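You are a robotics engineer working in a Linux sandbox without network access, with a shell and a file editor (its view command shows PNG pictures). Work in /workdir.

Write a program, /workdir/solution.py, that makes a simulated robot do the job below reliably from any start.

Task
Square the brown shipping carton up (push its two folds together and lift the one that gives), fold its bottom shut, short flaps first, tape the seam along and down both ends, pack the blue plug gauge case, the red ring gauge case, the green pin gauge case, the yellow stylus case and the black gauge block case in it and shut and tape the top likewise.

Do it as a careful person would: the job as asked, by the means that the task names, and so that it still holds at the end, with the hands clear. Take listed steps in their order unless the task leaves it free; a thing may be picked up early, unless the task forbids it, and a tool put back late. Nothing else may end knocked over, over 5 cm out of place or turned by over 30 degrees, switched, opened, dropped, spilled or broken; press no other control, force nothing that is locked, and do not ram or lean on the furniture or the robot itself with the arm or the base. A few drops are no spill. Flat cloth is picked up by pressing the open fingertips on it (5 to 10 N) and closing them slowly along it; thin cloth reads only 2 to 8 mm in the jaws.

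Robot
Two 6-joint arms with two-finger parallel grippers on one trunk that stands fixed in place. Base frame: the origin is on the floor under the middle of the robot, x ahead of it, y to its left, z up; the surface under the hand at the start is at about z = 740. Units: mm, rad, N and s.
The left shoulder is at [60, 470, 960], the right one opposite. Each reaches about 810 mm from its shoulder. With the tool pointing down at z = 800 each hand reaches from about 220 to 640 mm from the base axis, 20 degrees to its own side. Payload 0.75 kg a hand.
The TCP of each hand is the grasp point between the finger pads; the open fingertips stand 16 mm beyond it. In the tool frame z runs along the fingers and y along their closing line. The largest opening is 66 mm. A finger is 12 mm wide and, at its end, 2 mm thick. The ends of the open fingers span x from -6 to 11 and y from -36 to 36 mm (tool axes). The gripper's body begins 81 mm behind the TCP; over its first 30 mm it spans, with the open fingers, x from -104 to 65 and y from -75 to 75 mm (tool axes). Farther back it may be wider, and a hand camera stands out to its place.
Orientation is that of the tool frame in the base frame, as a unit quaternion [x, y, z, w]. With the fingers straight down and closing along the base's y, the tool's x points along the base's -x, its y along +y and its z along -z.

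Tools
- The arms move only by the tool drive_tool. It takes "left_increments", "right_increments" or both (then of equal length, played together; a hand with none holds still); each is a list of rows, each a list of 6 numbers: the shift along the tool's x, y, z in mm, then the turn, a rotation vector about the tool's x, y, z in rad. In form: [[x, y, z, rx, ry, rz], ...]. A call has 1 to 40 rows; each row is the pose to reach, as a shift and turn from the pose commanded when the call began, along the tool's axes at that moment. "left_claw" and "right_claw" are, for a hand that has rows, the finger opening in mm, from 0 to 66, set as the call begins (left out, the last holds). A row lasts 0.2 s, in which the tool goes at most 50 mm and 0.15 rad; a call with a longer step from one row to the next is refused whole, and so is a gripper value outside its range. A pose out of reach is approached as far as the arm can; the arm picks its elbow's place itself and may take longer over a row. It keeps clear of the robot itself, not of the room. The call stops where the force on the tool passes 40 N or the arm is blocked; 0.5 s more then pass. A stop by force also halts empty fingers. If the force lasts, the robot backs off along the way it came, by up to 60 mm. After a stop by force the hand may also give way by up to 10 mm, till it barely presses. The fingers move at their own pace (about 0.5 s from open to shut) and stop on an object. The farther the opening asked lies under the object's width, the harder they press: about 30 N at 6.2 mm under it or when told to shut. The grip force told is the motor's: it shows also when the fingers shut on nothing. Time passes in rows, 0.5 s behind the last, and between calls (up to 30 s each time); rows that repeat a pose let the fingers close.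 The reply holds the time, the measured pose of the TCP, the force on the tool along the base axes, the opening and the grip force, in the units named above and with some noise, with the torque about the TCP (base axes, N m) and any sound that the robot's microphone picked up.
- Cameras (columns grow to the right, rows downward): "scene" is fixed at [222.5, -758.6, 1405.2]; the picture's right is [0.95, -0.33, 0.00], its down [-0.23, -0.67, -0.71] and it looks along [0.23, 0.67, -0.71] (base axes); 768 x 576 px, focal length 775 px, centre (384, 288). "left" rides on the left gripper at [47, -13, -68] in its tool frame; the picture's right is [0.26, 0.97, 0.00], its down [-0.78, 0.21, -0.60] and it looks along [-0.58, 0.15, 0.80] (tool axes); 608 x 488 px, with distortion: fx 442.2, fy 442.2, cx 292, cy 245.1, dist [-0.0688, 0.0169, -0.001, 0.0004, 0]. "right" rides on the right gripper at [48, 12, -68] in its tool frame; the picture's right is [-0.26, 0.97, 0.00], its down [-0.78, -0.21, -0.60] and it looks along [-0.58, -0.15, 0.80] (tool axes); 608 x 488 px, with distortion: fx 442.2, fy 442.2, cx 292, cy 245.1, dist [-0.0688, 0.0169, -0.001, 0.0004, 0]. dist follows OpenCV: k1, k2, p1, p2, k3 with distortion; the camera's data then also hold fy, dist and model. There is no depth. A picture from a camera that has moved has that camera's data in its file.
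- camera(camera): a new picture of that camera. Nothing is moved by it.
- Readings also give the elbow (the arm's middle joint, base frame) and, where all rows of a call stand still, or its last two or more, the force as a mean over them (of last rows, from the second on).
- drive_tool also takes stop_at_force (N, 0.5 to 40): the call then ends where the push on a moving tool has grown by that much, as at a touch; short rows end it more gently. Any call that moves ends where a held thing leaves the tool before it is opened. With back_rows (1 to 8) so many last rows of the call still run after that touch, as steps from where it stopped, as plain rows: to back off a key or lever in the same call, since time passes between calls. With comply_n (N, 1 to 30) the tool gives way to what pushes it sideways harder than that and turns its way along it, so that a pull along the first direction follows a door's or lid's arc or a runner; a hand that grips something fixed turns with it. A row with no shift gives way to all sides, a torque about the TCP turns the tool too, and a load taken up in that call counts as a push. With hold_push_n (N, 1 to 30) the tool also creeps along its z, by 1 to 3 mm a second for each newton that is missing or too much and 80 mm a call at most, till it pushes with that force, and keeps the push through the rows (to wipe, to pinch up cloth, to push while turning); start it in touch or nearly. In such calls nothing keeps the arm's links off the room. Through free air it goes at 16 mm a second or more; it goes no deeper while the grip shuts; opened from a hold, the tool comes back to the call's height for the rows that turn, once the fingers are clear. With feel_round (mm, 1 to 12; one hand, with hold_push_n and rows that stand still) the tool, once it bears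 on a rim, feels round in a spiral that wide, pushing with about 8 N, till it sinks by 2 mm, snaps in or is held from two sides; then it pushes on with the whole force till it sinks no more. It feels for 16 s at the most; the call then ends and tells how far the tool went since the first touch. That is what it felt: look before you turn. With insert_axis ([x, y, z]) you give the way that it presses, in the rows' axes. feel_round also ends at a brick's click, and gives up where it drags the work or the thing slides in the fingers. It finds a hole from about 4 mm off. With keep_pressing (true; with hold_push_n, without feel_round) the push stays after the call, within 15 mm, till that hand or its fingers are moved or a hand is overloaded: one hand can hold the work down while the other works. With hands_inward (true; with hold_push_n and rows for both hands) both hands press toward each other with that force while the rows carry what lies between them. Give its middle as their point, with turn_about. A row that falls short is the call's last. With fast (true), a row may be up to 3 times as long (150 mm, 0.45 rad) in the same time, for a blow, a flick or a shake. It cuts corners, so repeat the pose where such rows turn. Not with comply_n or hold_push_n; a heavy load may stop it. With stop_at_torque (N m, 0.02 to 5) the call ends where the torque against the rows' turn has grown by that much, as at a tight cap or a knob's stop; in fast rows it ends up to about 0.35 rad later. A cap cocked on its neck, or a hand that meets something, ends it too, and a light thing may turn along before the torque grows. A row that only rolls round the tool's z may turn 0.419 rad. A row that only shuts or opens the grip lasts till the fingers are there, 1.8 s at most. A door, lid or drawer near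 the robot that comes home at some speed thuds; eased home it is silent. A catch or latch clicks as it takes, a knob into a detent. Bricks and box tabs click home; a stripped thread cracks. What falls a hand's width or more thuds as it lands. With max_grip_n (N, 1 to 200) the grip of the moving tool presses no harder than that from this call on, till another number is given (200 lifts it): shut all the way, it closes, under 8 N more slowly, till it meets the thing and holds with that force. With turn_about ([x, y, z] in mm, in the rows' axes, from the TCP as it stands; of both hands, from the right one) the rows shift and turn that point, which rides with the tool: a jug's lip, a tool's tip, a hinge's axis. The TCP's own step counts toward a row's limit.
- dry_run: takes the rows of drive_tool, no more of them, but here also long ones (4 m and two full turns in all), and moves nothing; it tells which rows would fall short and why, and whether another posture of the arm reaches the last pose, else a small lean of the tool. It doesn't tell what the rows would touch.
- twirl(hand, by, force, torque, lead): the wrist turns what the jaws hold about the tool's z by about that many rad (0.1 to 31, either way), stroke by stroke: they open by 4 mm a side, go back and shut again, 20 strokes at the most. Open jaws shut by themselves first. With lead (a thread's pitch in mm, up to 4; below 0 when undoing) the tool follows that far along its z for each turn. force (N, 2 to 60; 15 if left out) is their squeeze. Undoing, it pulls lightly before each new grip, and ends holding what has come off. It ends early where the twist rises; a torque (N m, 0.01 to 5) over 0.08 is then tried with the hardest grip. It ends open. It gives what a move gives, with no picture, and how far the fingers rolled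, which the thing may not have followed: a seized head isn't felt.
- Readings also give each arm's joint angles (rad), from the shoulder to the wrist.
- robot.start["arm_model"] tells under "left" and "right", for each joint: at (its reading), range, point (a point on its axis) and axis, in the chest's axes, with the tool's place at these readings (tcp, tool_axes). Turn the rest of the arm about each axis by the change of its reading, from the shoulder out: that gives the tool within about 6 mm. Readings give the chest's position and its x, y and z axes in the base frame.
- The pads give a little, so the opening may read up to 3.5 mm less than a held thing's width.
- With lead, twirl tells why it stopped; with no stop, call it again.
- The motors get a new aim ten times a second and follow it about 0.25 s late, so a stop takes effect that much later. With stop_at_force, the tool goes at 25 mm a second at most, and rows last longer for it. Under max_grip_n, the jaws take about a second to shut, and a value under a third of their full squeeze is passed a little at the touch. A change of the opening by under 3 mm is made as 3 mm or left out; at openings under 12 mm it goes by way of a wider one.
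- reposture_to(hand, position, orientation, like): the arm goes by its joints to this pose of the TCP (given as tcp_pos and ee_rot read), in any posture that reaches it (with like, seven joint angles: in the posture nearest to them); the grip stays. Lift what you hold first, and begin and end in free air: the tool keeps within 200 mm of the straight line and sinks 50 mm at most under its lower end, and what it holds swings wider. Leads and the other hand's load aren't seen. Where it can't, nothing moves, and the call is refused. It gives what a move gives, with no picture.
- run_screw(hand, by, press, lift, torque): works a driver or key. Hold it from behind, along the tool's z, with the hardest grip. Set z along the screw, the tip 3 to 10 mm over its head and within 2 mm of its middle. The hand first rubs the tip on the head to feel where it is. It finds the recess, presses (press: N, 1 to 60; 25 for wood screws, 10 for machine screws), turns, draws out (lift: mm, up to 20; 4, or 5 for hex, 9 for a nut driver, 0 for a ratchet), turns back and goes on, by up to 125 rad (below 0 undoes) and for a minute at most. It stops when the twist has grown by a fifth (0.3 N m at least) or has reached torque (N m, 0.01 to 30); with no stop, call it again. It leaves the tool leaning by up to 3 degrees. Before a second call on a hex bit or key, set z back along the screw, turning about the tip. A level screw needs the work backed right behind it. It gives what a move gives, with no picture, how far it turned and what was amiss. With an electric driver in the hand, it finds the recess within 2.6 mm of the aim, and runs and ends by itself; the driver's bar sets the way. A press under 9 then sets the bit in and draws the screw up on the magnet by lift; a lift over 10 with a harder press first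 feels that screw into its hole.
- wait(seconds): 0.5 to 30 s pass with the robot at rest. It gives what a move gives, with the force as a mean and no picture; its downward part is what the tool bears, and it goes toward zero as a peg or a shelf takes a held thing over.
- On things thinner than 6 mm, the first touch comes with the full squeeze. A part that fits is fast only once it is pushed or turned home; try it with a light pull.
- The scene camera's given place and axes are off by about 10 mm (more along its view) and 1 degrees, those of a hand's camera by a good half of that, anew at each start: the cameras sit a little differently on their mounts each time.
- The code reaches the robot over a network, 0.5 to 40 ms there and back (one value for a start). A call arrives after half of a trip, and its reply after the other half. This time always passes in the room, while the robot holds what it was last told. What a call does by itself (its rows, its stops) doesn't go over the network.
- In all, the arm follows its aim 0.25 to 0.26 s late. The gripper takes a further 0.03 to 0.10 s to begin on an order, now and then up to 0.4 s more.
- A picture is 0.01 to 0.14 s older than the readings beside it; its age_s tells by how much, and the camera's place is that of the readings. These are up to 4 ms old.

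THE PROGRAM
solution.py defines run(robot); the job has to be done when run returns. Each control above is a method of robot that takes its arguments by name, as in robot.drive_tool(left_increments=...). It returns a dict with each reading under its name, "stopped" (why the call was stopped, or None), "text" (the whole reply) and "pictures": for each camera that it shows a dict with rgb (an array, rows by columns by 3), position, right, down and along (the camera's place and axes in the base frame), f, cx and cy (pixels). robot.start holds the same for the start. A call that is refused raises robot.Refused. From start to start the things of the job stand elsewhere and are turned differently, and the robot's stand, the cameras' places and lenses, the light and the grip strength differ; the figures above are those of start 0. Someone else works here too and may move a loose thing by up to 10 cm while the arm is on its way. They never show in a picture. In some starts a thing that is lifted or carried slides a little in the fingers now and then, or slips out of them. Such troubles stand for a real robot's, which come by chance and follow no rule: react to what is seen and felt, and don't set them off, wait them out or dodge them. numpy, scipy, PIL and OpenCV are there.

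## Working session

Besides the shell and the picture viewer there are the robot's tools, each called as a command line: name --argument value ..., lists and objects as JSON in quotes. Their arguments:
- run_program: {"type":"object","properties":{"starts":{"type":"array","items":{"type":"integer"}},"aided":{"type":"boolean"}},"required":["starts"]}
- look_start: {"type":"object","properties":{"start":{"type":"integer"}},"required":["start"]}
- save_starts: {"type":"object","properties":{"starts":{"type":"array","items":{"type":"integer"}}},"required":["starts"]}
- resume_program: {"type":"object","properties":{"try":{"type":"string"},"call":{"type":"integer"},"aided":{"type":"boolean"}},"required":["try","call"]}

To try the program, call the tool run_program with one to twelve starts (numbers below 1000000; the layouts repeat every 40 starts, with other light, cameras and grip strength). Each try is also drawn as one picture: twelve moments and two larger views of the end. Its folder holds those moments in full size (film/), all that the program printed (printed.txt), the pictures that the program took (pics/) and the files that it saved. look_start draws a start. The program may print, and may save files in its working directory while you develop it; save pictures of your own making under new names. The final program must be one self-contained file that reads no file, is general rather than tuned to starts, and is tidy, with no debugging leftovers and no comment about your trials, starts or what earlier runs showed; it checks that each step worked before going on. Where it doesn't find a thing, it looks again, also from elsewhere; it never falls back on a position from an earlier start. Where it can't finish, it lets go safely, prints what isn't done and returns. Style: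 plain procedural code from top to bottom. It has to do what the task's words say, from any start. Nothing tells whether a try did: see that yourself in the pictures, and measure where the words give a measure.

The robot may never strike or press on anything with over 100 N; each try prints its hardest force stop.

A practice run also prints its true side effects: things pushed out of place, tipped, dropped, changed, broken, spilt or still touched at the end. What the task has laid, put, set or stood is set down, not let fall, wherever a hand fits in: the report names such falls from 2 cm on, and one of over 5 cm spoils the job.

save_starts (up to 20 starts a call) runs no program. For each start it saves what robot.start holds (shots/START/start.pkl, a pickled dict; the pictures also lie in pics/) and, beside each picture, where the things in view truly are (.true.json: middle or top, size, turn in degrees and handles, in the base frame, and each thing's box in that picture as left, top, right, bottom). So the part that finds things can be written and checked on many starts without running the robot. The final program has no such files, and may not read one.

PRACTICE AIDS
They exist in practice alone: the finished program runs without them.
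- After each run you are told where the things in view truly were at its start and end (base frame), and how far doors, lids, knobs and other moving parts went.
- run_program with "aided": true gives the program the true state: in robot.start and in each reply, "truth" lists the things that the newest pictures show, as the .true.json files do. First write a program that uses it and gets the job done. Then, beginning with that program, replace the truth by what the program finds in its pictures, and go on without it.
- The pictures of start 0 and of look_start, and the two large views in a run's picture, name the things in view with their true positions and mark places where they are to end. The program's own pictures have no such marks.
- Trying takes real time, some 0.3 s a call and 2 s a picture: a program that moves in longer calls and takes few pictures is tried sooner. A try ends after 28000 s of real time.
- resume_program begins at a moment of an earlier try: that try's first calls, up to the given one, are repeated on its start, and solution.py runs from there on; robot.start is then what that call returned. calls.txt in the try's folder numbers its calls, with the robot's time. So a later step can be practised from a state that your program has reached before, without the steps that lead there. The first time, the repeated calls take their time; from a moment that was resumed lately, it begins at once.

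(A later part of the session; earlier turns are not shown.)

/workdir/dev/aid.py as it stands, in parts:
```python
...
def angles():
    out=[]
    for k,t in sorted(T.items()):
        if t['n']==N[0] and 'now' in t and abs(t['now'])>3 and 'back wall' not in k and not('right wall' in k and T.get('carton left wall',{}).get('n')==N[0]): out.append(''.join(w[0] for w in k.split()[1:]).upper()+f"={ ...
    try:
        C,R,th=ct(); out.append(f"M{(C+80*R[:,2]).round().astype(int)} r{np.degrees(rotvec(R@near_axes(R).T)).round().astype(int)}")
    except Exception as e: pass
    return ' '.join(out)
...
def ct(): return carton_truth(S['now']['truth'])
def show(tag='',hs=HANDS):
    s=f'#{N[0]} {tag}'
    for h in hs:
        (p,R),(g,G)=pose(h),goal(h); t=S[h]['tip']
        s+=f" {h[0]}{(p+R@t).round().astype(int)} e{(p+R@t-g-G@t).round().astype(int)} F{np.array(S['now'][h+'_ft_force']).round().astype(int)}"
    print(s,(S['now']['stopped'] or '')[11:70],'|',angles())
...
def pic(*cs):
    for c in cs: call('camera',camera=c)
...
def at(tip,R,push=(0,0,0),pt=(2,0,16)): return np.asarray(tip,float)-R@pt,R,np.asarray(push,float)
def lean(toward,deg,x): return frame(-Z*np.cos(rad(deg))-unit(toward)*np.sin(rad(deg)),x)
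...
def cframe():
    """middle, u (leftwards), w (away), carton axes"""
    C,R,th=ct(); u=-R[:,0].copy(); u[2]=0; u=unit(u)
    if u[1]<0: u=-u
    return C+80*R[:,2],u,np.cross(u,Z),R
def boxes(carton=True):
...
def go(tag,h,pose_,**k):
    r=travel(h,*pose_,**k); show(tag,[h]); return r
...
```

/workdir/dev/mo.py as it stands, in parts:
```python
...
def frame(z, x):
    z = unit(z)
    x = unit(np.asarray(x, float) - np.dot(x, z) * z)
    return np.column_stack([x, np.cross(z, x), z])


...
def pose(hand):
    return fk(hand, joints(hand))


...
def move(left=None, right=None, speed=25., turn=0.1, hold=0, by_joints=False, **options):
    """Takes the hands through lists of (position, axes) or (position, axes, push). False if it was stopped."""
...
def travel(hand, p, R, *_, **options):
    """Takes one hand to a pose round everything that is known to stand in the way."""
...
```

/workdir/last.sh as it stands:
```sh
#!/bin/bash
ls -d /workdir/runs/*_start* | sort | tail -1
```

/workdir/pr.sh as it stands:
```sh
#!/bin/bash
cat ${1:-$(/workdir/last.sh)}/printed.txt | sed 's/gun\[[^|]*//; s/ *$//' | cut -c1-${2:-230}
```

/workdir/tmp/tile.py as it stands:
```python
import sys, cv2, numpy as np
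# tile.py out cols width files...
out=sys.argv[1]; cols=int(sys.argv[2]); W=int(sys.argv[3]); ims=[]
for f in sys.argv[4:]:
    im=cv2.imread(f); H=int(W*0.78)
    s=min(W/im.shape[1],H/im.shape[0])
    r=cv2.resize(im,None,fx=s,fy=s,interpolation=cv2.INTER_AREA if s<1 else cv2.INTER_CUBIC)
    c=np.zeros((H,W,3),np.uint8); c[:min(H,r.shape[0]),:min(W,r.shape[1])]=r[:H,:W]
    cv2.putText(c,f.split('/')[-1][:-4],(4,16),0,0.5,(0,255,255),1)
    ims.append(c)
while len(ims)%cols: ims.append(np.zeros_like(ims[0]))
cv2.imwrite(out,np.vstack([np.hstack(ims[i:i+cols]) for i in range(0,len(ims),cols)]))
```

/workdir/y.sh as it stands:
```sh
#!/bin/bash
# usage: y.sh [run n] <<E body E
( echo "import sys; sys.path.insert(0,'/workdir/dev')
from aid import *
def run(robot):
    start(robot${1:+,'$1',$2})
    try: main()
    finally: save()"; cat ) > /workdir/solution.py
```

```bash
cd /workdir
ls runs/053_start38/film runs/052_start38/pics; python3 - <<'E'
from PIL import Image
import glob
f=sorted(glob.glob('/workdir/runs/053_start38/film/*'))
print(Image.open(f[0]).size)
E
```

```text
runs/052_start38/pics:
280_scene.json
280_scene.png
288_scene.json
288_scene.png
294_scene.json
294_scene.png
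304_scene.json
304_scene.png

runs/053_start38/film:
00_673s.png
01_673s.png
02_686s.png
03_686s.png
04_723s.png
05_723s.png
06_762s.png
07_762s.png
08_803s.png
09_803s.png
10_821s.png
11_821s.png
(640, 400)
```

```bash
cd /workdir; python3 tmp/tile.py tmp/a.png 2 760 runs/052_start38/pics/288_scene.png runs/052_start38/pics/304_scene.png runs/053_start38/film/06_762s.png runs/053_start38/film/07_762s.png
```

```text
(no output)
```

View /workdir/tmp/a.png

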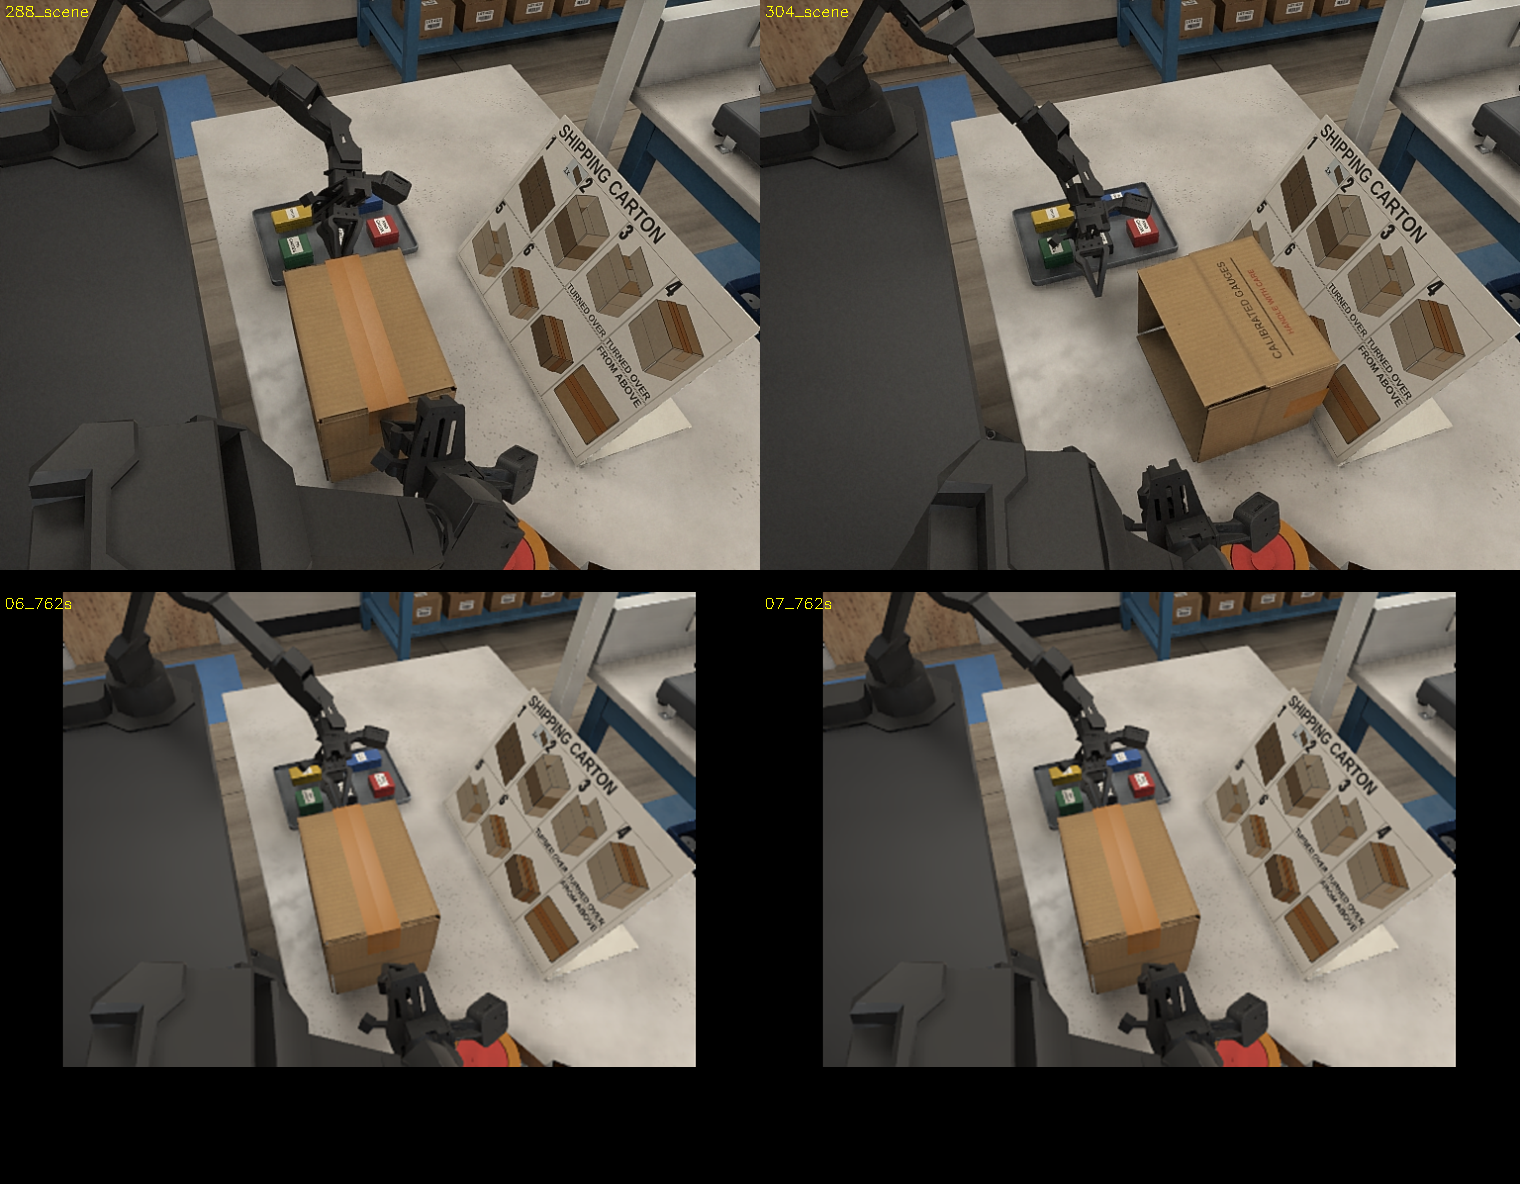

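```bash
cd /workdir; ./y.sh 045_start38 220 <<'E'
def main():
    pic('scene'); boxes()
    def two(*ws,**k):
        move(**{h:[w_[h] for w_ in ws] for h in HANDS},**dict(dict(speed=15,turn=0.1),**k)); show()
        C,R,_=ct(); print('    tilt',np.degrees(np.arctan2(R[:,1]@w,R[2,1])).round())
    M,u,w,_=cframe(); S['things']['carton']=(M-Z*40,_,np.array([120,85,92.])[[0,2,1]])
    C=M[:2]
    for (hw,hz),(dw,dz) in (((83.5,91.7),(40,55)),((91.7,83.5),(-8,48))):
        def both(a,lift,f,gap=0,pitch=11):
            G=rot(u,-rad(a)); c=np.r_[C,740+lift+hw*np.sin(rad(a))+hz*np.cos(rad(a))]
            return {h:at(c+G@(dw*w+dz*Z)+o*(119+gap),rot(u,rad(90-a))@lean(o,90-pitch,o),-o*f,(3,0,16)) for h,o in(('left',u),('right',-u))}
        for h in HANDS: go('',h,both(0,0,0,20)[h][:2],**{h+'_claw':40})
        two(both(0,0,0,3),both(0,0,8),hold=2)
        two(*[both(a,10,8) for a in (0,15,30,45)])
        pic('scene')
        two(*[both(a,10,8) for a in (60,75,90)])
        two(both(90,-2,8))
        two(both(90,0,0,20))
        pic('scene')
        M,u,w,_=cframe(); S['things']['carton']=(np.r_[C,830],frame(Z,u),np.array([120,92,92.]))
E
```

```text
(no output)
```

resume_program --try "runs/045_start38" --call 220 --aided true

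```text
start 38: the program crashed; ended at 719 s after 16 calls; force stops 0; side effects: rp carton right is still touched; rp carton left is still touched; picture: runs/054_start38/film.png
truly, at the start (base frame, mm): brown shipping carton middle [410.0, -100.0, 742.0], turned -90.0 degrees; blue plug gauge case middle [492.0, 206.0, 758.0], turned -90.0 degrees; brown shipping carton inside top [365.0, -100.0, 823.0], turned -90.0 degrees; red ring gauge case middle [512.0, 120.0, 759.0], turned -90.0 degrees; green pin gauge case middle [350.0, 120.0, 760.0], turned -90.0 degrees; yellow stylus case middle [365.0, 206.0, 757.0], turned -90.0 degrees; black gauge block case middle [430.0, 120.0, 758.0], turned -90.0 degrees; grey outgoing tray middle [430.0, 160.0, 748.0], turned -90.0 degrees; brown shipping carton left bottom flap middle [323.0, -65.0, 748.0], turned to 0.0 degrees (shut 90.0, open 0.0); brown shipping carton front bottom flap middle [319.0, -100.0, 742.0], turned to 0.0 degrees (shut 90.0, open 0.0); brown shipping carton left wall middle [410.0, -65.0, 748.0], turned to 2.0 degrees (shut 90.0, open 0.0); brown shipping carton back bottom flap middle [319.0, -260.0, 751.0], turned to 0.0 degrees (shut 90.0, open 0.0); brown shipping carton back wall middle [410.0, -260.0, 751.0], turned to 178.0 degrees (shut 90.0, open 0.0); brown shipping carton right bottom flap middle [323.0, -295.0, 745.0], turned to -0.0 degrees (shut 90.0, open 0.0); brown shipping carton left top flap middle [497.0, -65.0, 748.0], turned to 0.0 degrees (shut 90.0, open 0.0); brown shipping carton front top flap middle [501.0, -100.0, 742.0], turned to 0.0 degrees (shut 90.0, open 0.0)
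truly, at the end (base frame, mm): brown shipping carton middle [456.0, -187.0, 797.0], turned -94.0 degrees; blue plug gauge case middle [492.0, 206.0, 758.0], turned -90.0 degrees; brown shipping carton inside top [374.0, -182.0, 753.0], turned -94.0 degrees; red ring gauge case middle [512.0, 120.0, 759.0], turned -90.0 degrees; green pin gauge case middle [350.0, 120.0, 760.0], turned -90.0 degrees; yellow stylus case middle [365.0, 206.0, 757.0], turned -90.0 degrees; black gauge block case middle [430.0, 120.0, 758.0], turned -90.0 degrees; brown shipping carton right wall middle [366.0, -298.0, 799.0], turned to 89.9 degrees (shut 90.0, open 0.0); brown shipping carton left wall middle [382.0, -65.0, 796.0], turned to 89.9 degrees (shut 90.0, open 0.0); brown shipping carton right top flap middle [367.0, -297.0, 887.0], turned to 0.4 degrees (shut 90.0, open 0.0); brown shipping carton left top flap middle [382.0, -64.0, 883.0], turned to 0.4 degrees (shut 90.0, open 0.0); brown shipping carton right bottom flap middle [369.0, -259.0, 762.0], turned to 103.8 degrees (shut 90.0, open 0.0); brown shipping carton left bottom flap middle [379.0, -105.0, 759.0], turned to 103.7 degrees (shut 90.0, open 0.0); brown shipping carton back wall middle [292.0, -176.0, 798.0], turned to 90.1 degrees (shut 90.0, open 0.0); brown shipping carton back top flap middle [293.0, -175.0, 889.0], turned to 0.1 degrees (shut 90.0, open 0.0); brown shipping carton back bottom flap middle [333.0, -180.0, 748.0], turned to 90.8 degrees (shut 90.0, open 0.0)
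truly, parts that move: brown shipping carton left bottom flap turns from 90 (shut) to 0 (open) degrees: 0 at the start, 0 to 104.4 on the way, 103.7 at the end; brown shipping carton front bottom flap turns from 90 (shut) to 0 (open) degrees: 0 at the start, 0 to 91.2 on the way, 91.1 at the end; brown shipping carton left wall turns from 90 (shut) to 0 (open) degrees: 2 at the start, 2 to 90 on the way, 89.9 at the end; brown shipping carton back bottom flap turns from 90 (shut) to 0 (open) degrees: 0 at the start, 0 to 90.9 on the way, 90.8 at the end; brown shipping carton back wall turns from 90 (shut) to 0 (open) degrees: 178 at the start, 90 to 178 on the way, 90.1 at the end; brown shipping carton right bottom flap turns from 90 (shut) to 0 (open) degrees: -0 at the start, -0 to 104.8 on the way, 103.8 at the end; brown shipping carton left top flap turns from 90 (shut) to 0 (open) degrees: 0 at the start, 0 to 0.4 on the way, 0.4 at the end; brown shipping carton front top flap turns from 90 (shut) to 0 (open) degrees: 0 at the start, 0 to 1 on the way, 1 at the end
 0] r[ 321 -299  835] e[0 0 1] F[  2 -11   2]  | BBF=91 FBF=91 LBF=104 LW=90 RBF=104 M[ 374 -182  798] r[-1  0 -4]
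    tilt 0.0
                                                                                                                                                                                                                                                                                                                                                                                                                                                                                                                                                                                                                                                                                                                                                                                                                                                                                                                                                                                                                                                                                                                                                                                                                                                                                                                                                                                                                                                                                                                                                            
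Traceback (most recent call last):
  File "solution.py", line 5, in run
    try: main()
         ~~~~^^
  File "solution.py", line 23, in main
    two(both(90,-2,8))
    ~~~^^^^^^^^^^^^^^^
  File "solution.py", line 10, in two
    move(**{h:[w_[h] for w_ in ws] for h in HANDS},**dict(dict(speed=15,turn=0.1),**k)); show()
    ~~~~^^^^^^^^^^^^^^^^^^^^^^^^^^^^^^^^^^^^^^^^^^^^^^^^^^^^^^^^^^^^^^^^^^^^^^^^^^^^^^^
  File "/workdir/dev/mo.py", line 185, in move
    raise Trouble(f'the {h} arm cannot go there {Q.min(0).round(2)} {Q.max(0).round(2)}')
mo.Trouble: the right arm cannot go there [-0.2  0.6  2.4  1.4  1.4 -3.1] [-0.2  0.6  2.4  1.5  1.4 -3. ]
```

```bash
cd /workdir; ./pr.sh | sed 's/|.*M\[/M[/' | head -40
```

```text
#222  l[426 -46 886] e[ 0  0 -1] F[-5  3  2]  M[ 376 -182  871] r[ 0  0 -3]
#223  r[ 408 -324  887] e[0 0 0] F[-3  0  2]  M[ 376 -182  871] r[ 0  0 -3]
#224  l[425 -65 885] e[ 1  1 -1] F[-7 17  4] r[ 409 -305  885] e[-1 -1 -2] F[  2 -13  -1]  M[ 377 -181  872] r[ 0  0 -4]
    tilt -180.0
#225  l[373 -63 941] e[ 0  1 -1] F[ 6  4 -3] r[ 358 -302  938] e[-1 -2 -4] F[  3 -10  -5]  M[ 346 -180  901] r[ -1 -45  -4]
    tilt 135.0
#227  l[327 -60 872] e[-1  1 -3] F[2 8 1] r[ 315 -299  875] e[ 1 -1  0] F[  1 -10   1]  M[ 334 -180  832] r[-1  0 -4]
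    tilt 90.0
#228  l[327 -60 865] e[-1  0  2] F[-4 18  6] r[ 315 -299  864] e[ 1 -1  2] F[ -4 -12   9]  M[ 334 -179  824] r[ 0  0 -4]
    tilt 90.0
#229  l[329 -41 863] e[-1  0 -1] F[ 4 -5 -4] r[ 312 -317  864] e[-1  1 -1] F[-2  0 -4]  M[ 333 -180  824] r[ 0  0 -4]
    tilt 90.0
#231  l[376 -43 869] e[-1  1 -2] F[-6  4  2]  M[ 334 -180  824] r[ 0  0 -4]
#232  r[ 359 -320  872] e[-2  0  1] F[-4  0  3]  M[ 333 -180  824] r[ 0  0 -4]
#233  l[378 -63 870] e[ 1  1 -1] F[-5 17  3] r[ 361 -302  871] e[-1 -1 -1] F[  1 -13   3]  M[ 336 -178  824] r[ 0  0 -4]
    tilt 90.0
#234  l[345 -61 902] e[ 1  1 -1] F[ 6  4 -4] r[ 329 -300  901] e[ 0 -1 -2] F[  5 -10  -6]  M[ 346 -179  844] r[ -1 -45  -4]
    tilt 45.0
#236  l[335 -60 831] e[ 0  1 -4] F[2 7 0] r[ 321 -299  835] e[0 0 1] F[  2 -11   2]  M[ 374 -182  798] r[-1  0 -4]
    tilt 0.0

Traceback (most recent call last):
  File "solution.py", line 5, in run
    try: main()
         ~~~~^^
  File "solution.py", line 23, in main
    two(both(90,-2,8))
    ~~~^^^^^^^^^^^^^^^
  File "solution.py", line 10, in two
    move(**{h:[w_[h] for w_ in ws] for h in HANDS},**dict(dict(speed=15,turn=0.1),**k)); show()
    ~~~~^^^^^^^^^^^^^^^^^^^^^^^^^^^^^^^^^^^^^^^^^^^^^^^^^^^^^^^^^^^^^^^^^^^^^^^^^^^^^^^
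  File "/workdir/dev/mo.py", line 185, in move
    raise Trouble(f'the {h} arm cannot go there {Q.min(0).round(2)} {Q.max(0).round(2)}')
mo.Trouble: the right arm cannot go there [-0.2  0.6  2.4  1.4  1.4 -3.1] [-0.2  0.6  2.4  1.5  1.4 -3. ]
```

```bash
cd /workdir
./y.sh 045_start38 220 <<'E'
def main():
    pic('scene'); boxes()
    def two(*ws,**k):
        move(**{h:[w_[h] for w_ in ws] for h in HANDS},**dict(dict(speed=15,turn=0.1),**k))
    M,u,w,_=cframe(); S['things']['carton']=(M-Z*40,_,np.array([120,85,92.])[[0,2,1]])
    C=M[:2]
    for (hw,hz),(dw,dz) in (((83.5,91.7),(40,55)),((91.7,83.5),(-8,48))):
        def both(a,lift,f,gap=0,pitch=11):
            G=rot(u,-rad(a)); c=np.r_[C,740+lift+hw*np.sin(rad(a))+hz*np.cos(rad(a))]
            return {h:at(c+G@(dw*w+dz*Z)+o*(119+gap),rot(u,rad(105-a))@lean(o,90-pitch,o),-o*f,(3,0,16)) for h,o in(('left',u),('right',-u))}
        for h in HANDS: travel(h,*both(0,0,0,20)[h][:2],**{h+'_claw':40})
        two(both(0,0,0,3),both(0,0,8),hold=2)
        two(*[both(a,10,8) for a in (0,15,30,45,60,75,90)],both(90,-1,8))
        two(both(90,0,0,20)); show()
        pic('scene')
        M,u,w,_=cframe(); S['things']['carton']=(np.r_[C,830],frame(Z,u),np.array([120,92,92.]))
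    go('','left',at([330,150,980],frame(-Z,-X))[:2])
    R=frame(-Z,u)
    go('','right',at(np.r_[M[:2],960]+u*28,R)[:2],right_claw=0)
    pic('scene','right')
    def rel(tag):
        M,u,w,_=cframe(); p,R=pose('right'); d=p+R@[0,0,16]-M
        print(N[0],tag,'u %.1f w %.1f z %.0f'%(d@u,d@w,d[2]+M[2]),'yaw %.1f'%np.degrees(np.arctan2(R[:,0]@w,R[:,0]@u)),'F',np.round(S['now']['right_ft_force']),angles())
    def to(du,dw,z,**k):
        move(right=[at(np.r_[M[:2],z]+u*du+w*dw,R,pt=(0,0,16))],speed=8,**k); rel(f'{du} {dw} {z} {k}')
    for z in (840,800,760): to(28,0,z)
    pic('scene','right')
    for c in (0,40,66):
        to(28,0,760,right_claw=c); to(28,25,760); to(28,-25,760)
    to(70,-20,760); to(-15,-20,760)
    pic('scene','right')
E
```

```text
(no output)
```

resume_program --try "runs/045_start38" --call 220 --aided true

```text
start 38: the program ran to its end; ended at 763 s after 36 calls; force stops 0; side effects: rp carton right top is still touched; picture: runs/055_start38/film.png
truly, at the start (base frame, mm): brown shipping carton middle [410.0, -100.0, 742.0], turned -90.0 degrees; blue plug gauge case middle [492.0, 206.0, 758.0], turned -90.0 degrees; brown shipping carton inside top [365.0, -100.0, 823.0], turned -90.0 degrees; red ring gauge case middle [512.0, 120.0, 759.0], turned -90.0 degrees; green pin gauge case middle [350.0, 120.0, 760.0], turned -90.0 degrees; yellow stylus case middle [365.0, 206.0, 757.0], turned -90.0 degrees; black gauge block case middle [430.0, 120.0, 758.0], turned -90.0 degrees; grey outgoing tray middle [430.0, 160.0, 748.0], turned -90.0 degrees; brown shipping carton left bottom flap middle [323.0, -65.0, 748.0], turned to 0.0 degrees (shut 90.0, open 0.0); brown shipping carton front bottom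 flap middle [319.0, -100.0, 742.0], turned to 0.0 degrees (shut 90.0, open 0.0); brown shipping carton left wall middle [410.0, -65.0, 748.0], turned to 2.0 degrees (shut 90.0, open 0.0); brown shipping carton back bottom flap middle [319.0, -260.0, 751.0], turned to 0.0 degrees (shut 90.0, open 0.0); brown shipping carton back wall middle [410.0, -260.0, 751.0], turned to 178.0 degrees (shut 90.0, open 0.0); brown shipping carton right bottom flap middle [323.0, -295.0, 745.0], turned to -0.0 degrees (shut 90.0, open 0.0); brown shipping carton left top flap middle [497.0, -65.0, 748.0], turned to 0.0 degrees (shut 90.0, open 0.0); brown shipping carton front top flap middle [501.0, -100.0, 742.0], turned to 0.0 degrees (shut 90.0, open 0.0)
truly, at the end (base frame, mm): brown shipping carton middle [437.0, -196.0, 792.0], turned -92.0 degrees; blue plug gauge case middle [492.0, 206.0, 758.0], turned -90.0 degrees; brown shipping carton inside top [355.0, -192.0, 748.0], turned -92.0 degrees; red ring gauge case middle [512.0, 120.0, 759.0], turned -90.0 degrees; green pin gauge case middle [350.0, 120.0, 760.0], turned -90.0 degrees; yellow stylus case middle [365.0, 206.0, 757.0], turned -90.0 degrees; black gauge block case middle [430.0, 120.0, 758.0], turned -90.0 degrees; brown shipping carton back bottom flap middle [314.0, -191.0, 742.0], turned to 90.7 degrees (shut 90.0, open 0.0); brown shipping carton front bottom flap middle [396.0, -194.0, 742.0], turned to 91.0 degrees (shut 90.0, open 0.0); brown shipping carton right bottom flap middle [352.0, -270.0, 754.0], turned to 102.6 degrees (shut 90.0, open 0.0); brown shipping carton back wall middle [273.0, -189.0, 792.0], turned to 90.1 degrees (shut 90.0, open 0.0); brown shipping carton left bottom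 flap middle [358.0, -115.0, 754.0], turned to 102.4 degrees (shut 90.0, open 0.0); brown shipping carton right wall middle [350.0, -309.0, 792.0], turned to 89.9 degrees (shut 90.0, open 0.0); brown shipping carton left wall middle [359.0, -76.0, 792.0], turned to 89.9 degrees (shut 90.0, open 0.0); brown shipping carton back top flap middle [273.0, -189.0, 884.0], turned to -0.3 degrees (shut 90.0, open 0.0); brown shipping carton front top flap middle [436.0, -196.0, 884.0], turned to 0.5 degrees (shut 90.0, open 0.0)
truly, parts that move: brown shipping carton left bottom flap turns from 90 (shut) to 0 (open) degrees: 0 at the start, 0 to 104.4 on the way, 102.4 at the end; brown shipping carton front bottom flap turns from 90 (shut) to 0 (open) degrees: 0 at the start, 0 to 91.2 on the way, 91 at the end; brown shipping carton left wall turns from 90 (shut) to 0 (open) degrees: 2 at the start, 2 to 90 on the way, 89.9 at the end; brown shipping carton back bottom flap turns from 90 (shut) to 0 (open) degrees: 0 at the start, 0 to 90.9 on the way, 90.7 at the end; brown shipping carton back wall turns from 90 (shut) to 0 (open) degrees: 178 at the start, 90 to 178 on the way, 90.1 at the end; brown shipping carton right bottom flap turns from 90 (shut) to 0 (open) degrees: -0 at the start, -0 to 104.8 on the way, 102.6 at the end; brown shipping carton left top flap turns from 90 (shut) to 0 (open) degrees: 0 at the start, 0 to 0.4 on the way, 0.4 at the end; brown shipping carton front top flap turns from 90 (shut) to 0 (open) degrees: 0 at the start, 0 to 1 on the way, 0.5 at the end
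60 yaw 0.0 F [-5. -4.  1.] BBF=91 FBF=91 LBF=103 LW=90 RBF=103 M[ 369 -173  793] r[ 0  0 -4]
248 28 25 760 {} u 18.1 w 4.8 z 760 yaw 0.1 F [-7. -4.  0.] BBF=91 FBF=91 LBF=103 LW=90 RBF=103 M[ 393 -174  793] r[ 0  0 -4]
249 28 -25 760 {} u 15.2 w -4.7 z 758 yaw 1.5 F [ 5.  4. -3.] BBF=91 FBF=91 LBF=103 LW=90 RBF=103 M[ 355 -169  793] r[ 0  0 -2]
250 28 0 760 {'right_claw': 66} u 13.6 w 4.7 z 759 yaw 0.3 F [-5. -4.  2.] BBF=91 FBF=91 LBF=103 LW=90 RBF=103 M[ 369 -169  793] r[ 0  0 -3]
251 28 25 760 {} u 14.1 w 5.4 z 759 yaw 0.3 F [-5. -4.  1.] BBF=91 FBF=91 LBF=103 LW=90 RBF=103 M[ 393 -170  793] r[ 0  0 -3]
252 28 -25 760 {} u 12.5 w -4.7 z 758 yaw 0.9 F [ 5.  4. -2.] BBF=91 FBF=91 LBF=103 LW=90 RBF=103 M[ 355 -166  793] r[ 0  0 -3]
253 70 -20 760 {} u 25.7 w -2.6 z 759 yaw 0.7 F [-4. -5.  1.] BBF=91 FBF=91 LBF=102 LW=90 RBF=103 M[ 360 -137  793] r[ 0  0 -3]
254 -15 -20 760 {} u -3.7 w -3.2 z 758 yaw 1.1 F [ 5.  5. -3.] BBF=91 FBF=91 LBF=102 LW=90 RBF=103 M[ 355 -192  792] r[ 0  0 -2]
```

```bash
cd /workdir; ./pr.sh | sed 's/.BF=[0-9]* //g' | head -40; ls $(./last.sh)/pics | grep png
```

```text
#226  l[328 -41 862] e[-2 -1 -2] F[ 4 -5 -4] r[ 312 -317  864] e[-1  1 -1] F[-3  2  2]  | LW=90 M[ 335 -180  824] r[ 0  0 -3]
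#232  l[336 -41 823] e[ 0  0 -1] F[ 4 -3 -5] r[ 320 -319  824] e[0 0 0] F[-1  1  2]  | LW=90 M[ 374 -182  792] r[ 0  0 -4]
#234  l[328 149 979] e[-2 -1 -1] F[ 0  0 -3]  | RW=90 M[ 374 -182  793] r[ 0  0 -4]
#236  r[ 374 -153  959] e[-1  1 -1] F[-5 -6 -1]  | LW=90 M[ 374 -182  792] r[ 0  0 -4]
239 28 0 840 {} u 27.3 w -0.3 z 840 yaw -0.0 F [ 1. -0.  2.] LW=90 M[ 374 -182  793] r[ 0  0 -4]
240 28 0 800 {} u 26.8 w -0.6 z 799 yaw 0.0 F [0. 0. 3.] LW=90 M[ 374 -182  793] r[ 0  0 -4]
241 28 0 760 {} u 26.4 w -1.0 z 761 yaw -0.0 F [1. 1. 2.] LW=90 M[ 374 -181  793] r[ 0  0 -4]
244 28 0 760 {'right_claw': 0} u 26.0 w -1.4 z 759 yaw -0.0 F [2. 2. 2.] LW=90 M[ 374 -181  793] r[ 0  0 -4]
245 28 25 760 {} u 24.6 w 4.6 z 760 yaw -1.7 F [-5. -4.  2.] LW=90 M[ 392 -181  793] r[ 0  0 -5]
246 28 -25 760 {} u 18.8 w -4.5 z 759 yaw 1.5 F [ 5.  4. -4.] LW=90 M[ 354 -173  793] r[ 0  0 -2]
247 28 0 760 {'right_claw': 40} u 17.9 w 5.1 z 760 yaw 0.0 F [-5. -4.  1.] LW=90 M[ 369 -173  793] r[ 0  0 -4]
248 28 25 760 {} u 18.1 w 4.8 z 760 yaw 0.1 F [-7. -4.  0.] LW=90 M[ 393 -174  793] r[ 0  0 -4]
249 28 -25 760 {} u 15.2 w -4.7 z 758 yaw 1.5 F [ 5.  4. -3.] LW=90 M[ 355 -169  793] r[ 0  0 -2]
250 28 0 760 {'right_claw': 66} u 13.6 w 4.7 z 759 yaw 0.3 F [-5. -4.  2.] LW=90 M[ 369 -169  793] r[ 0  0 -3]
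251 28 25 760 {} u 14.1 w 5.4 z 759 yaw 0.3 F [-5. -4.  1.] LW=90 M[ 393 -170  793] r[ 0  0 -3]
252 28 -25 760 {} u 12.5 w -4.7 z 758 yaw 0.9 F [ 5.  4. -2.] LW=90 M[ 355 -166  793] r[ 0  0 -3]
253 70 -20 760 {} u 25.7 w -2.6 z 759 yaw 0.7 F [-4. -5.  1.] LW=90 M[ 360 -137  793] r[ 0  0 -3]
254 -15 -20 760 {} u -3.7 w -3.2 z 758 yaw 1.1 F [ 5.  5. -3.] LW=90 M[ 355 -192  792] r[ 0  0 -2]

280_scene.png
286_scene.png
292_scene.png
296_scene.png
297_right.png
301_scene.png
302_right.png
314_scene.png
315_right.png
```

```bash
cd /workdir; r=runs/055_start38/pics; python3 tmp/tile.py tmp/a.png 2 700 $r/296_scene.png $r/297_right.png $r/301_scene.png $r/302_right.png
```

```text
(no output)
```

View /workdir/tmp/a.png

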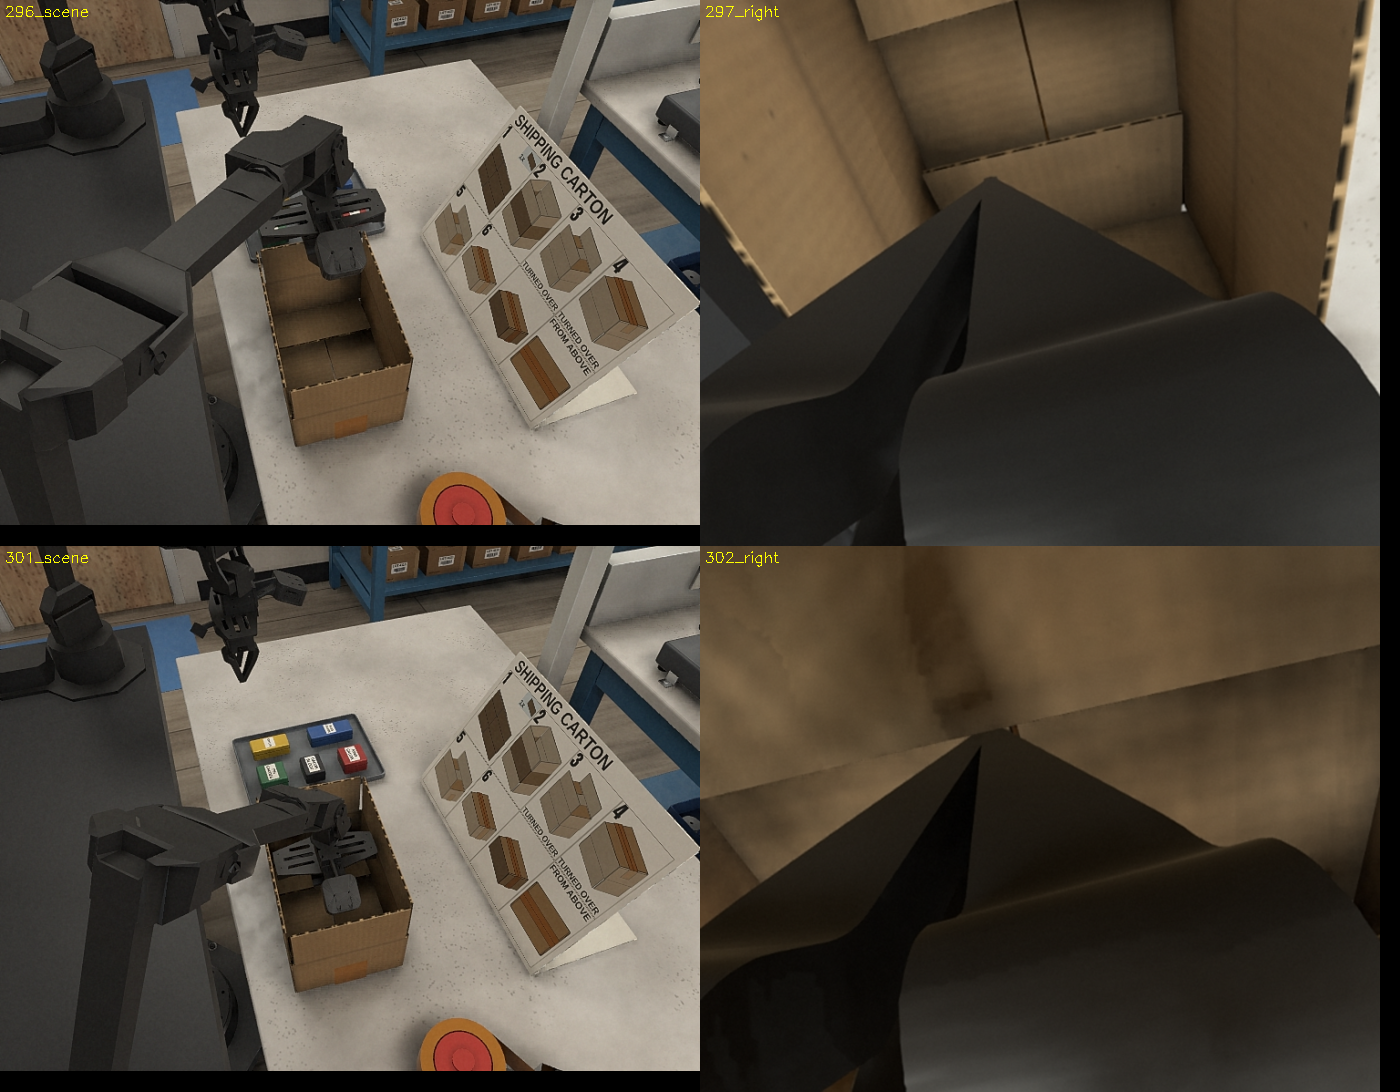

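```bash
cd /workdir
cat tmp/lay.py; python3 tmp/lay.py | cut -c1-200; ls shots | wc -l; ls shots/3 shots/3/pics
```

```text
import json,glob,sys,pickle
sys.path.insert(0,'dev')
from lib import *
L={}
for s in range(40):
    T={}
    for c in ('scene','left','right'):
        for t in json.load(open(f'shots/{s}/pics/000_{c}.true.json'))['things']: T[t['name']]=t
    C,R,th=carton_truth(list(T.values())); u=-R[:,0]; w=R[:,1]
    tr=T.get('grey outgoing tray'); FL=C+118*u; FR=C-278*u
    st=pickle.load(open(f'shots/{s}/start.pkl','rb'))
    yaw=np.degrees(np.arctan2(w[1],w[0]))
    g=''
    if tr:
        a=rad(tr['yaw']); A=rot(Z,a); P=np.array([[x,y,0] for x in np.linspace(-95,95,39) for y in np.linspace(-135,135,55)])@A.T+tr['centre']
        U=(P-FL)@u; W=(P-FL)@w
        g=f"tray {np.array(tr['centre'][:2])} {tr['yaw']:.0f} gap {U[abs(W)<45].min() if (abs(W)<45).any() else -1:.0f} all {U[abs(W)<135].min():.0f}"
    a=rad(27); RL=frame(-Z*np.cos(a)-u*np.sin(a),u)
    print(s,C[:2].round(),f'{yaw:.0f} FL',FL[:2].round(),f"rl {reach('left',FL+[0,0,12],RL):.0f} FR",FR[:2].round(),f"rr {reach('right',FR+[0,0,12],frame(-Z,X)):.0f}",g,np.array(st['chest position']).round())
0 [ 390. -152.] 2 FL [387. -34.] rl 526 FR [ 398. -430.] rr 340 tray [365.  80.] -91 gap 17 all 13 [ -0.  -0. 960.]
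1 [510. -50.] 0 FL [510.  68.] rl 548 FR [ 510. -328.] rr 472 tray [530. 210.] -90 gap 47 all 47 [ -0.   0. 960.]
2 [509.  -1.] -16 FL [541. 113.] rl 574 FR [ 434. -268.] rr 425 tray [412. 254.] 91 gap 37 all 11 [  0.  -0. 960.]
3 [ 438. -116.] -3 FL [444.   2.] rl 542 FR [ 424. -393.] rr 372 tray [398. 173.] -5 gap 30 all 30 [  0.   0. 960.]
4 [ 499. -171.] 18 FL [462. -59.] rl 581 FR [ 586. -436.] rr 527 tray [488. 119.] -89 gap 74 all 46 [  0.   0. 960.]
5 [ 453. -106.] -16 FL [485.   7.] rl 586 FR [ 379. -374.] rr 333 tray [480. 160.] -90 gap 48 all 23 [ -0.  -0. 960.]
6 [ 394. -172.] -8 FL [410. -56.] rl 568 FR [ 354. -448.] rr 295 tray [412. 112.] -105 gap 63 all 56 [  0.   0. 960.]
7 [ 500. -200.] 10 FL [478. -84.] rl 615 FR [ 550. -473.] rr 490 tray [525.  62.] -85 gap 42 all 34 [  0.  -0. 960.]
8 [340. -30.] 7 FL [326.  87.] rl 389 FR [ 374. -306.] rr 354 tray [349. 260.] -109 gap 64 all 25 [ -0.   0. 960.]
9 [477. -90.] -20 FL [518.  21.] rl 609 FR [ 383. -351.] rr 344 tray [398. 213.] -4 gap -1 all 12 [  0.  -0. 960.]
10 [ 360. -222.] -4 FL [ 369. -105.] rl 579 FR [ 339. -500.] rr 280 tray [331.  49.] -81 gap 54 all 33 [  0.  -0. 960.]
11 [ 384. -158.] 2 FL [380. -40.] rl 526 FR [ 394. -436.] rr 336 tray [379. 116.] -82 gap 56 all 47 [  0.  -0. 960.]
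12 [ 456. -151.] 11 FL [434. -35.] rl 549 FR [ 508. -424.] rr 450 tray [465. 104.] -82 gap 37 all 32 [ -0.  -0. 960.]
13 [ 488. -206.] -30 FL [ 547. -104.] rl 728 FR [ 350. -447.] rr 291 tray [485.  67.] -92 gap 61 all 12 [  0.   0. 960.]
14 [ 465. -141.] 3 FL [458. -24.] rl 564 FR [ 480. -419.] rr 424 tray [476. 116.] -88 gap 43 all 41 [ -0.  -0. 960.]
15 [ 429. -239.] -11 FL [ 451. -123.] rl 649 FR [ 376. -512.] rr 319 tray [371.  74.] -178 gap 57 all 35 [ -0.   0. 960.]
16 [ 496. -158.] -18 FL [534. -46.] rl 662 FR [ 409. -422.] rr 352 tray [483. 105.] -91 gap 44 all 16 [  0.   0. 960.]
17 [ 380. -134.] 6 FL [368. -16.] rl 497 FR [ 408. -410.] rr 353  [ -0.   0. 960.]
18 [ 476. -214.] -12 FL [501. -99.] rl 665 FR [ 418. -486.] rr 359 tray [478.  54.] -96 gap 50 all 41 [ -0.  -0. 960.]
19 [ 416. -144.] 15 FL [386. -30.] rl 512 FR [ 487. -413.] rr 431 tray [419. 155.] -82 gap 79 all 69 [  0.  -0. 960.]
20 [ 453. -209.] -7 FL [467. -91.] rl 630 FR [ 421. -485.] rr 362 tray [419.  51.] -90 gap 43 all 32 [  0.   0. 960.]
21 [ 354. -210.] 8 FL [337. -93.] rl 543 FR [ 391. -486.] rr 332 tray [362.  73.] -77 gap 58 all 55 [  0.  -0. 960.]
22 [ 456. -132.] 18 FL [419. -20.] rl 522 FR [ 544. -395.] rr 490 tray [541. 168.] -4 gap 47 all 11 [  0.   0. 960.]
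23 [ 447. -195.] -3 FL [454. -77.] rl 607 FR [ 432. -473.] rr 372  [  0.   0. 960.]
24 [404. -80.] -7 FL [419.  37.] rl 506 FR [ 368. -356.] rr 329 tray [370. 169.] -88 gap 32 all 17 [ -0.   0. 960.]
25 [ 345. -146.] -7 FL [360. -29.] rl 515 FR [ 311. -422.] rr 255 tray [380. 110.] -90 gap 39 all 29 [ -0.  -0. 960.]
26 [ 339. -165.] 14 FL [310. -51.] rl 490 FR [ 408. -435.] rr 350 tray [385. 119.] -84 gap 61 all 48 [ -0.  -0. 960.]
27 [314.  -8.] -23 FL [359. 100.] rl 441 FR [ 205. -264.] rr 252 tray [330. 260.] -90 gap 52 all 15 [  0.   0. 960.]
28 [ 460. -100.] -0 FL [460.  18.] rl 540 FR [ 460. -378.] rr 410 tray [480. 160.] -90 gap 47 all 47 [  0.   0. 960.]
29 [ 369. -149.] -24 FL [417. -41.] rl 583 FR [ 254. -402.] rr 206 tray [380. 110.] -90 gap 42 all 1 [  0.   0. 960.]
30 [360. -50.] 0 FL [360.  68.] rl 433 FR [ 360. -328.] rr 332 tray [339. 221.] -95 gap 52 all 47 [  0.   0. 960.]
31 [423. -91.] -2 FL [428.  27.] rl 513 FR [ 412. -369.] rr 366 tray [367. 154.] 84 gap 23 all 21 [ -0.  -0. 960.]
32 [ 337. -165.] 4 FL [329. -48.] rl 503 FR [ 354. -443.] rr 295 tray [375. 119.] -94 gap 69 all 57 [ -0.  -0. 960.]
33 [ 442. -114.] 11 FL [419.   1.] rl 511 FR [ 495. -387.] rr 443 tray [395. 165.] -90 gap 61 all 46 [ -0.   0. 960.]
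34 [408.  -5.] -10 FL [429. 111.] rl 471 FR [ 359. -278.] rr 355  [  0.  -0. 960.]
35 [446. -66.] 3 FL [439.  52.] rl 498 FR [ 463. -343.] rr 422 tray [480. 210.] -90 gap 60 all 55 [  0.  -0. 960.]
36 [ 409. -158.] 1 FL [408. -40.] rl 545 FR [ 413. -436.] rr 354 tray [431. 114.] -90 gap 59 all 57 [  0.   0. 960.]
37 [439. -66.] -2 FL [442.  52.] rl 506 FR [ 432. -344.] rr 393 tray [384. 183.] 95 gap 36 all 26 [  0.  -0. 960.]
38 [ 410. -100.] -0 FL [410.  18.] rl 504 FR [ 410. -378.] rr 362 tray [430. 160.] -90 gap 47 all 47 [ -0.   0. 960.]
39 [ 410. -100.] 0 FL [410.  18.] rl 504 FR [ 410. -378.] rr 362 tray [430. 160.] -90 gap 47 all 47 [ -0.   0. 960.]
40
shots/3:
pics
start.pkl

shots/3/pics:
000_left.json
000_left.png
000_left.true.json
000_right.json
000_right.png
000_right.true.json
000_scene.json
000_scene.png
000_scene.true.json
```

```bash
cd /workdir; python3 tmp/tile.py tmp/a.png 5 400 $(for s in 0 1 2 3 4 5 6 7 8 9 10 11 12 13 14 15 16 17 18 19; do echo shots/$s/pics/000_scene.png; done); python3 tmp/tile.py tmp/b.png 5 400 $(for s in $(seq 20 39); do echo shots/$s/pics/000_scene.png; done)
```

```text
(no output)
```

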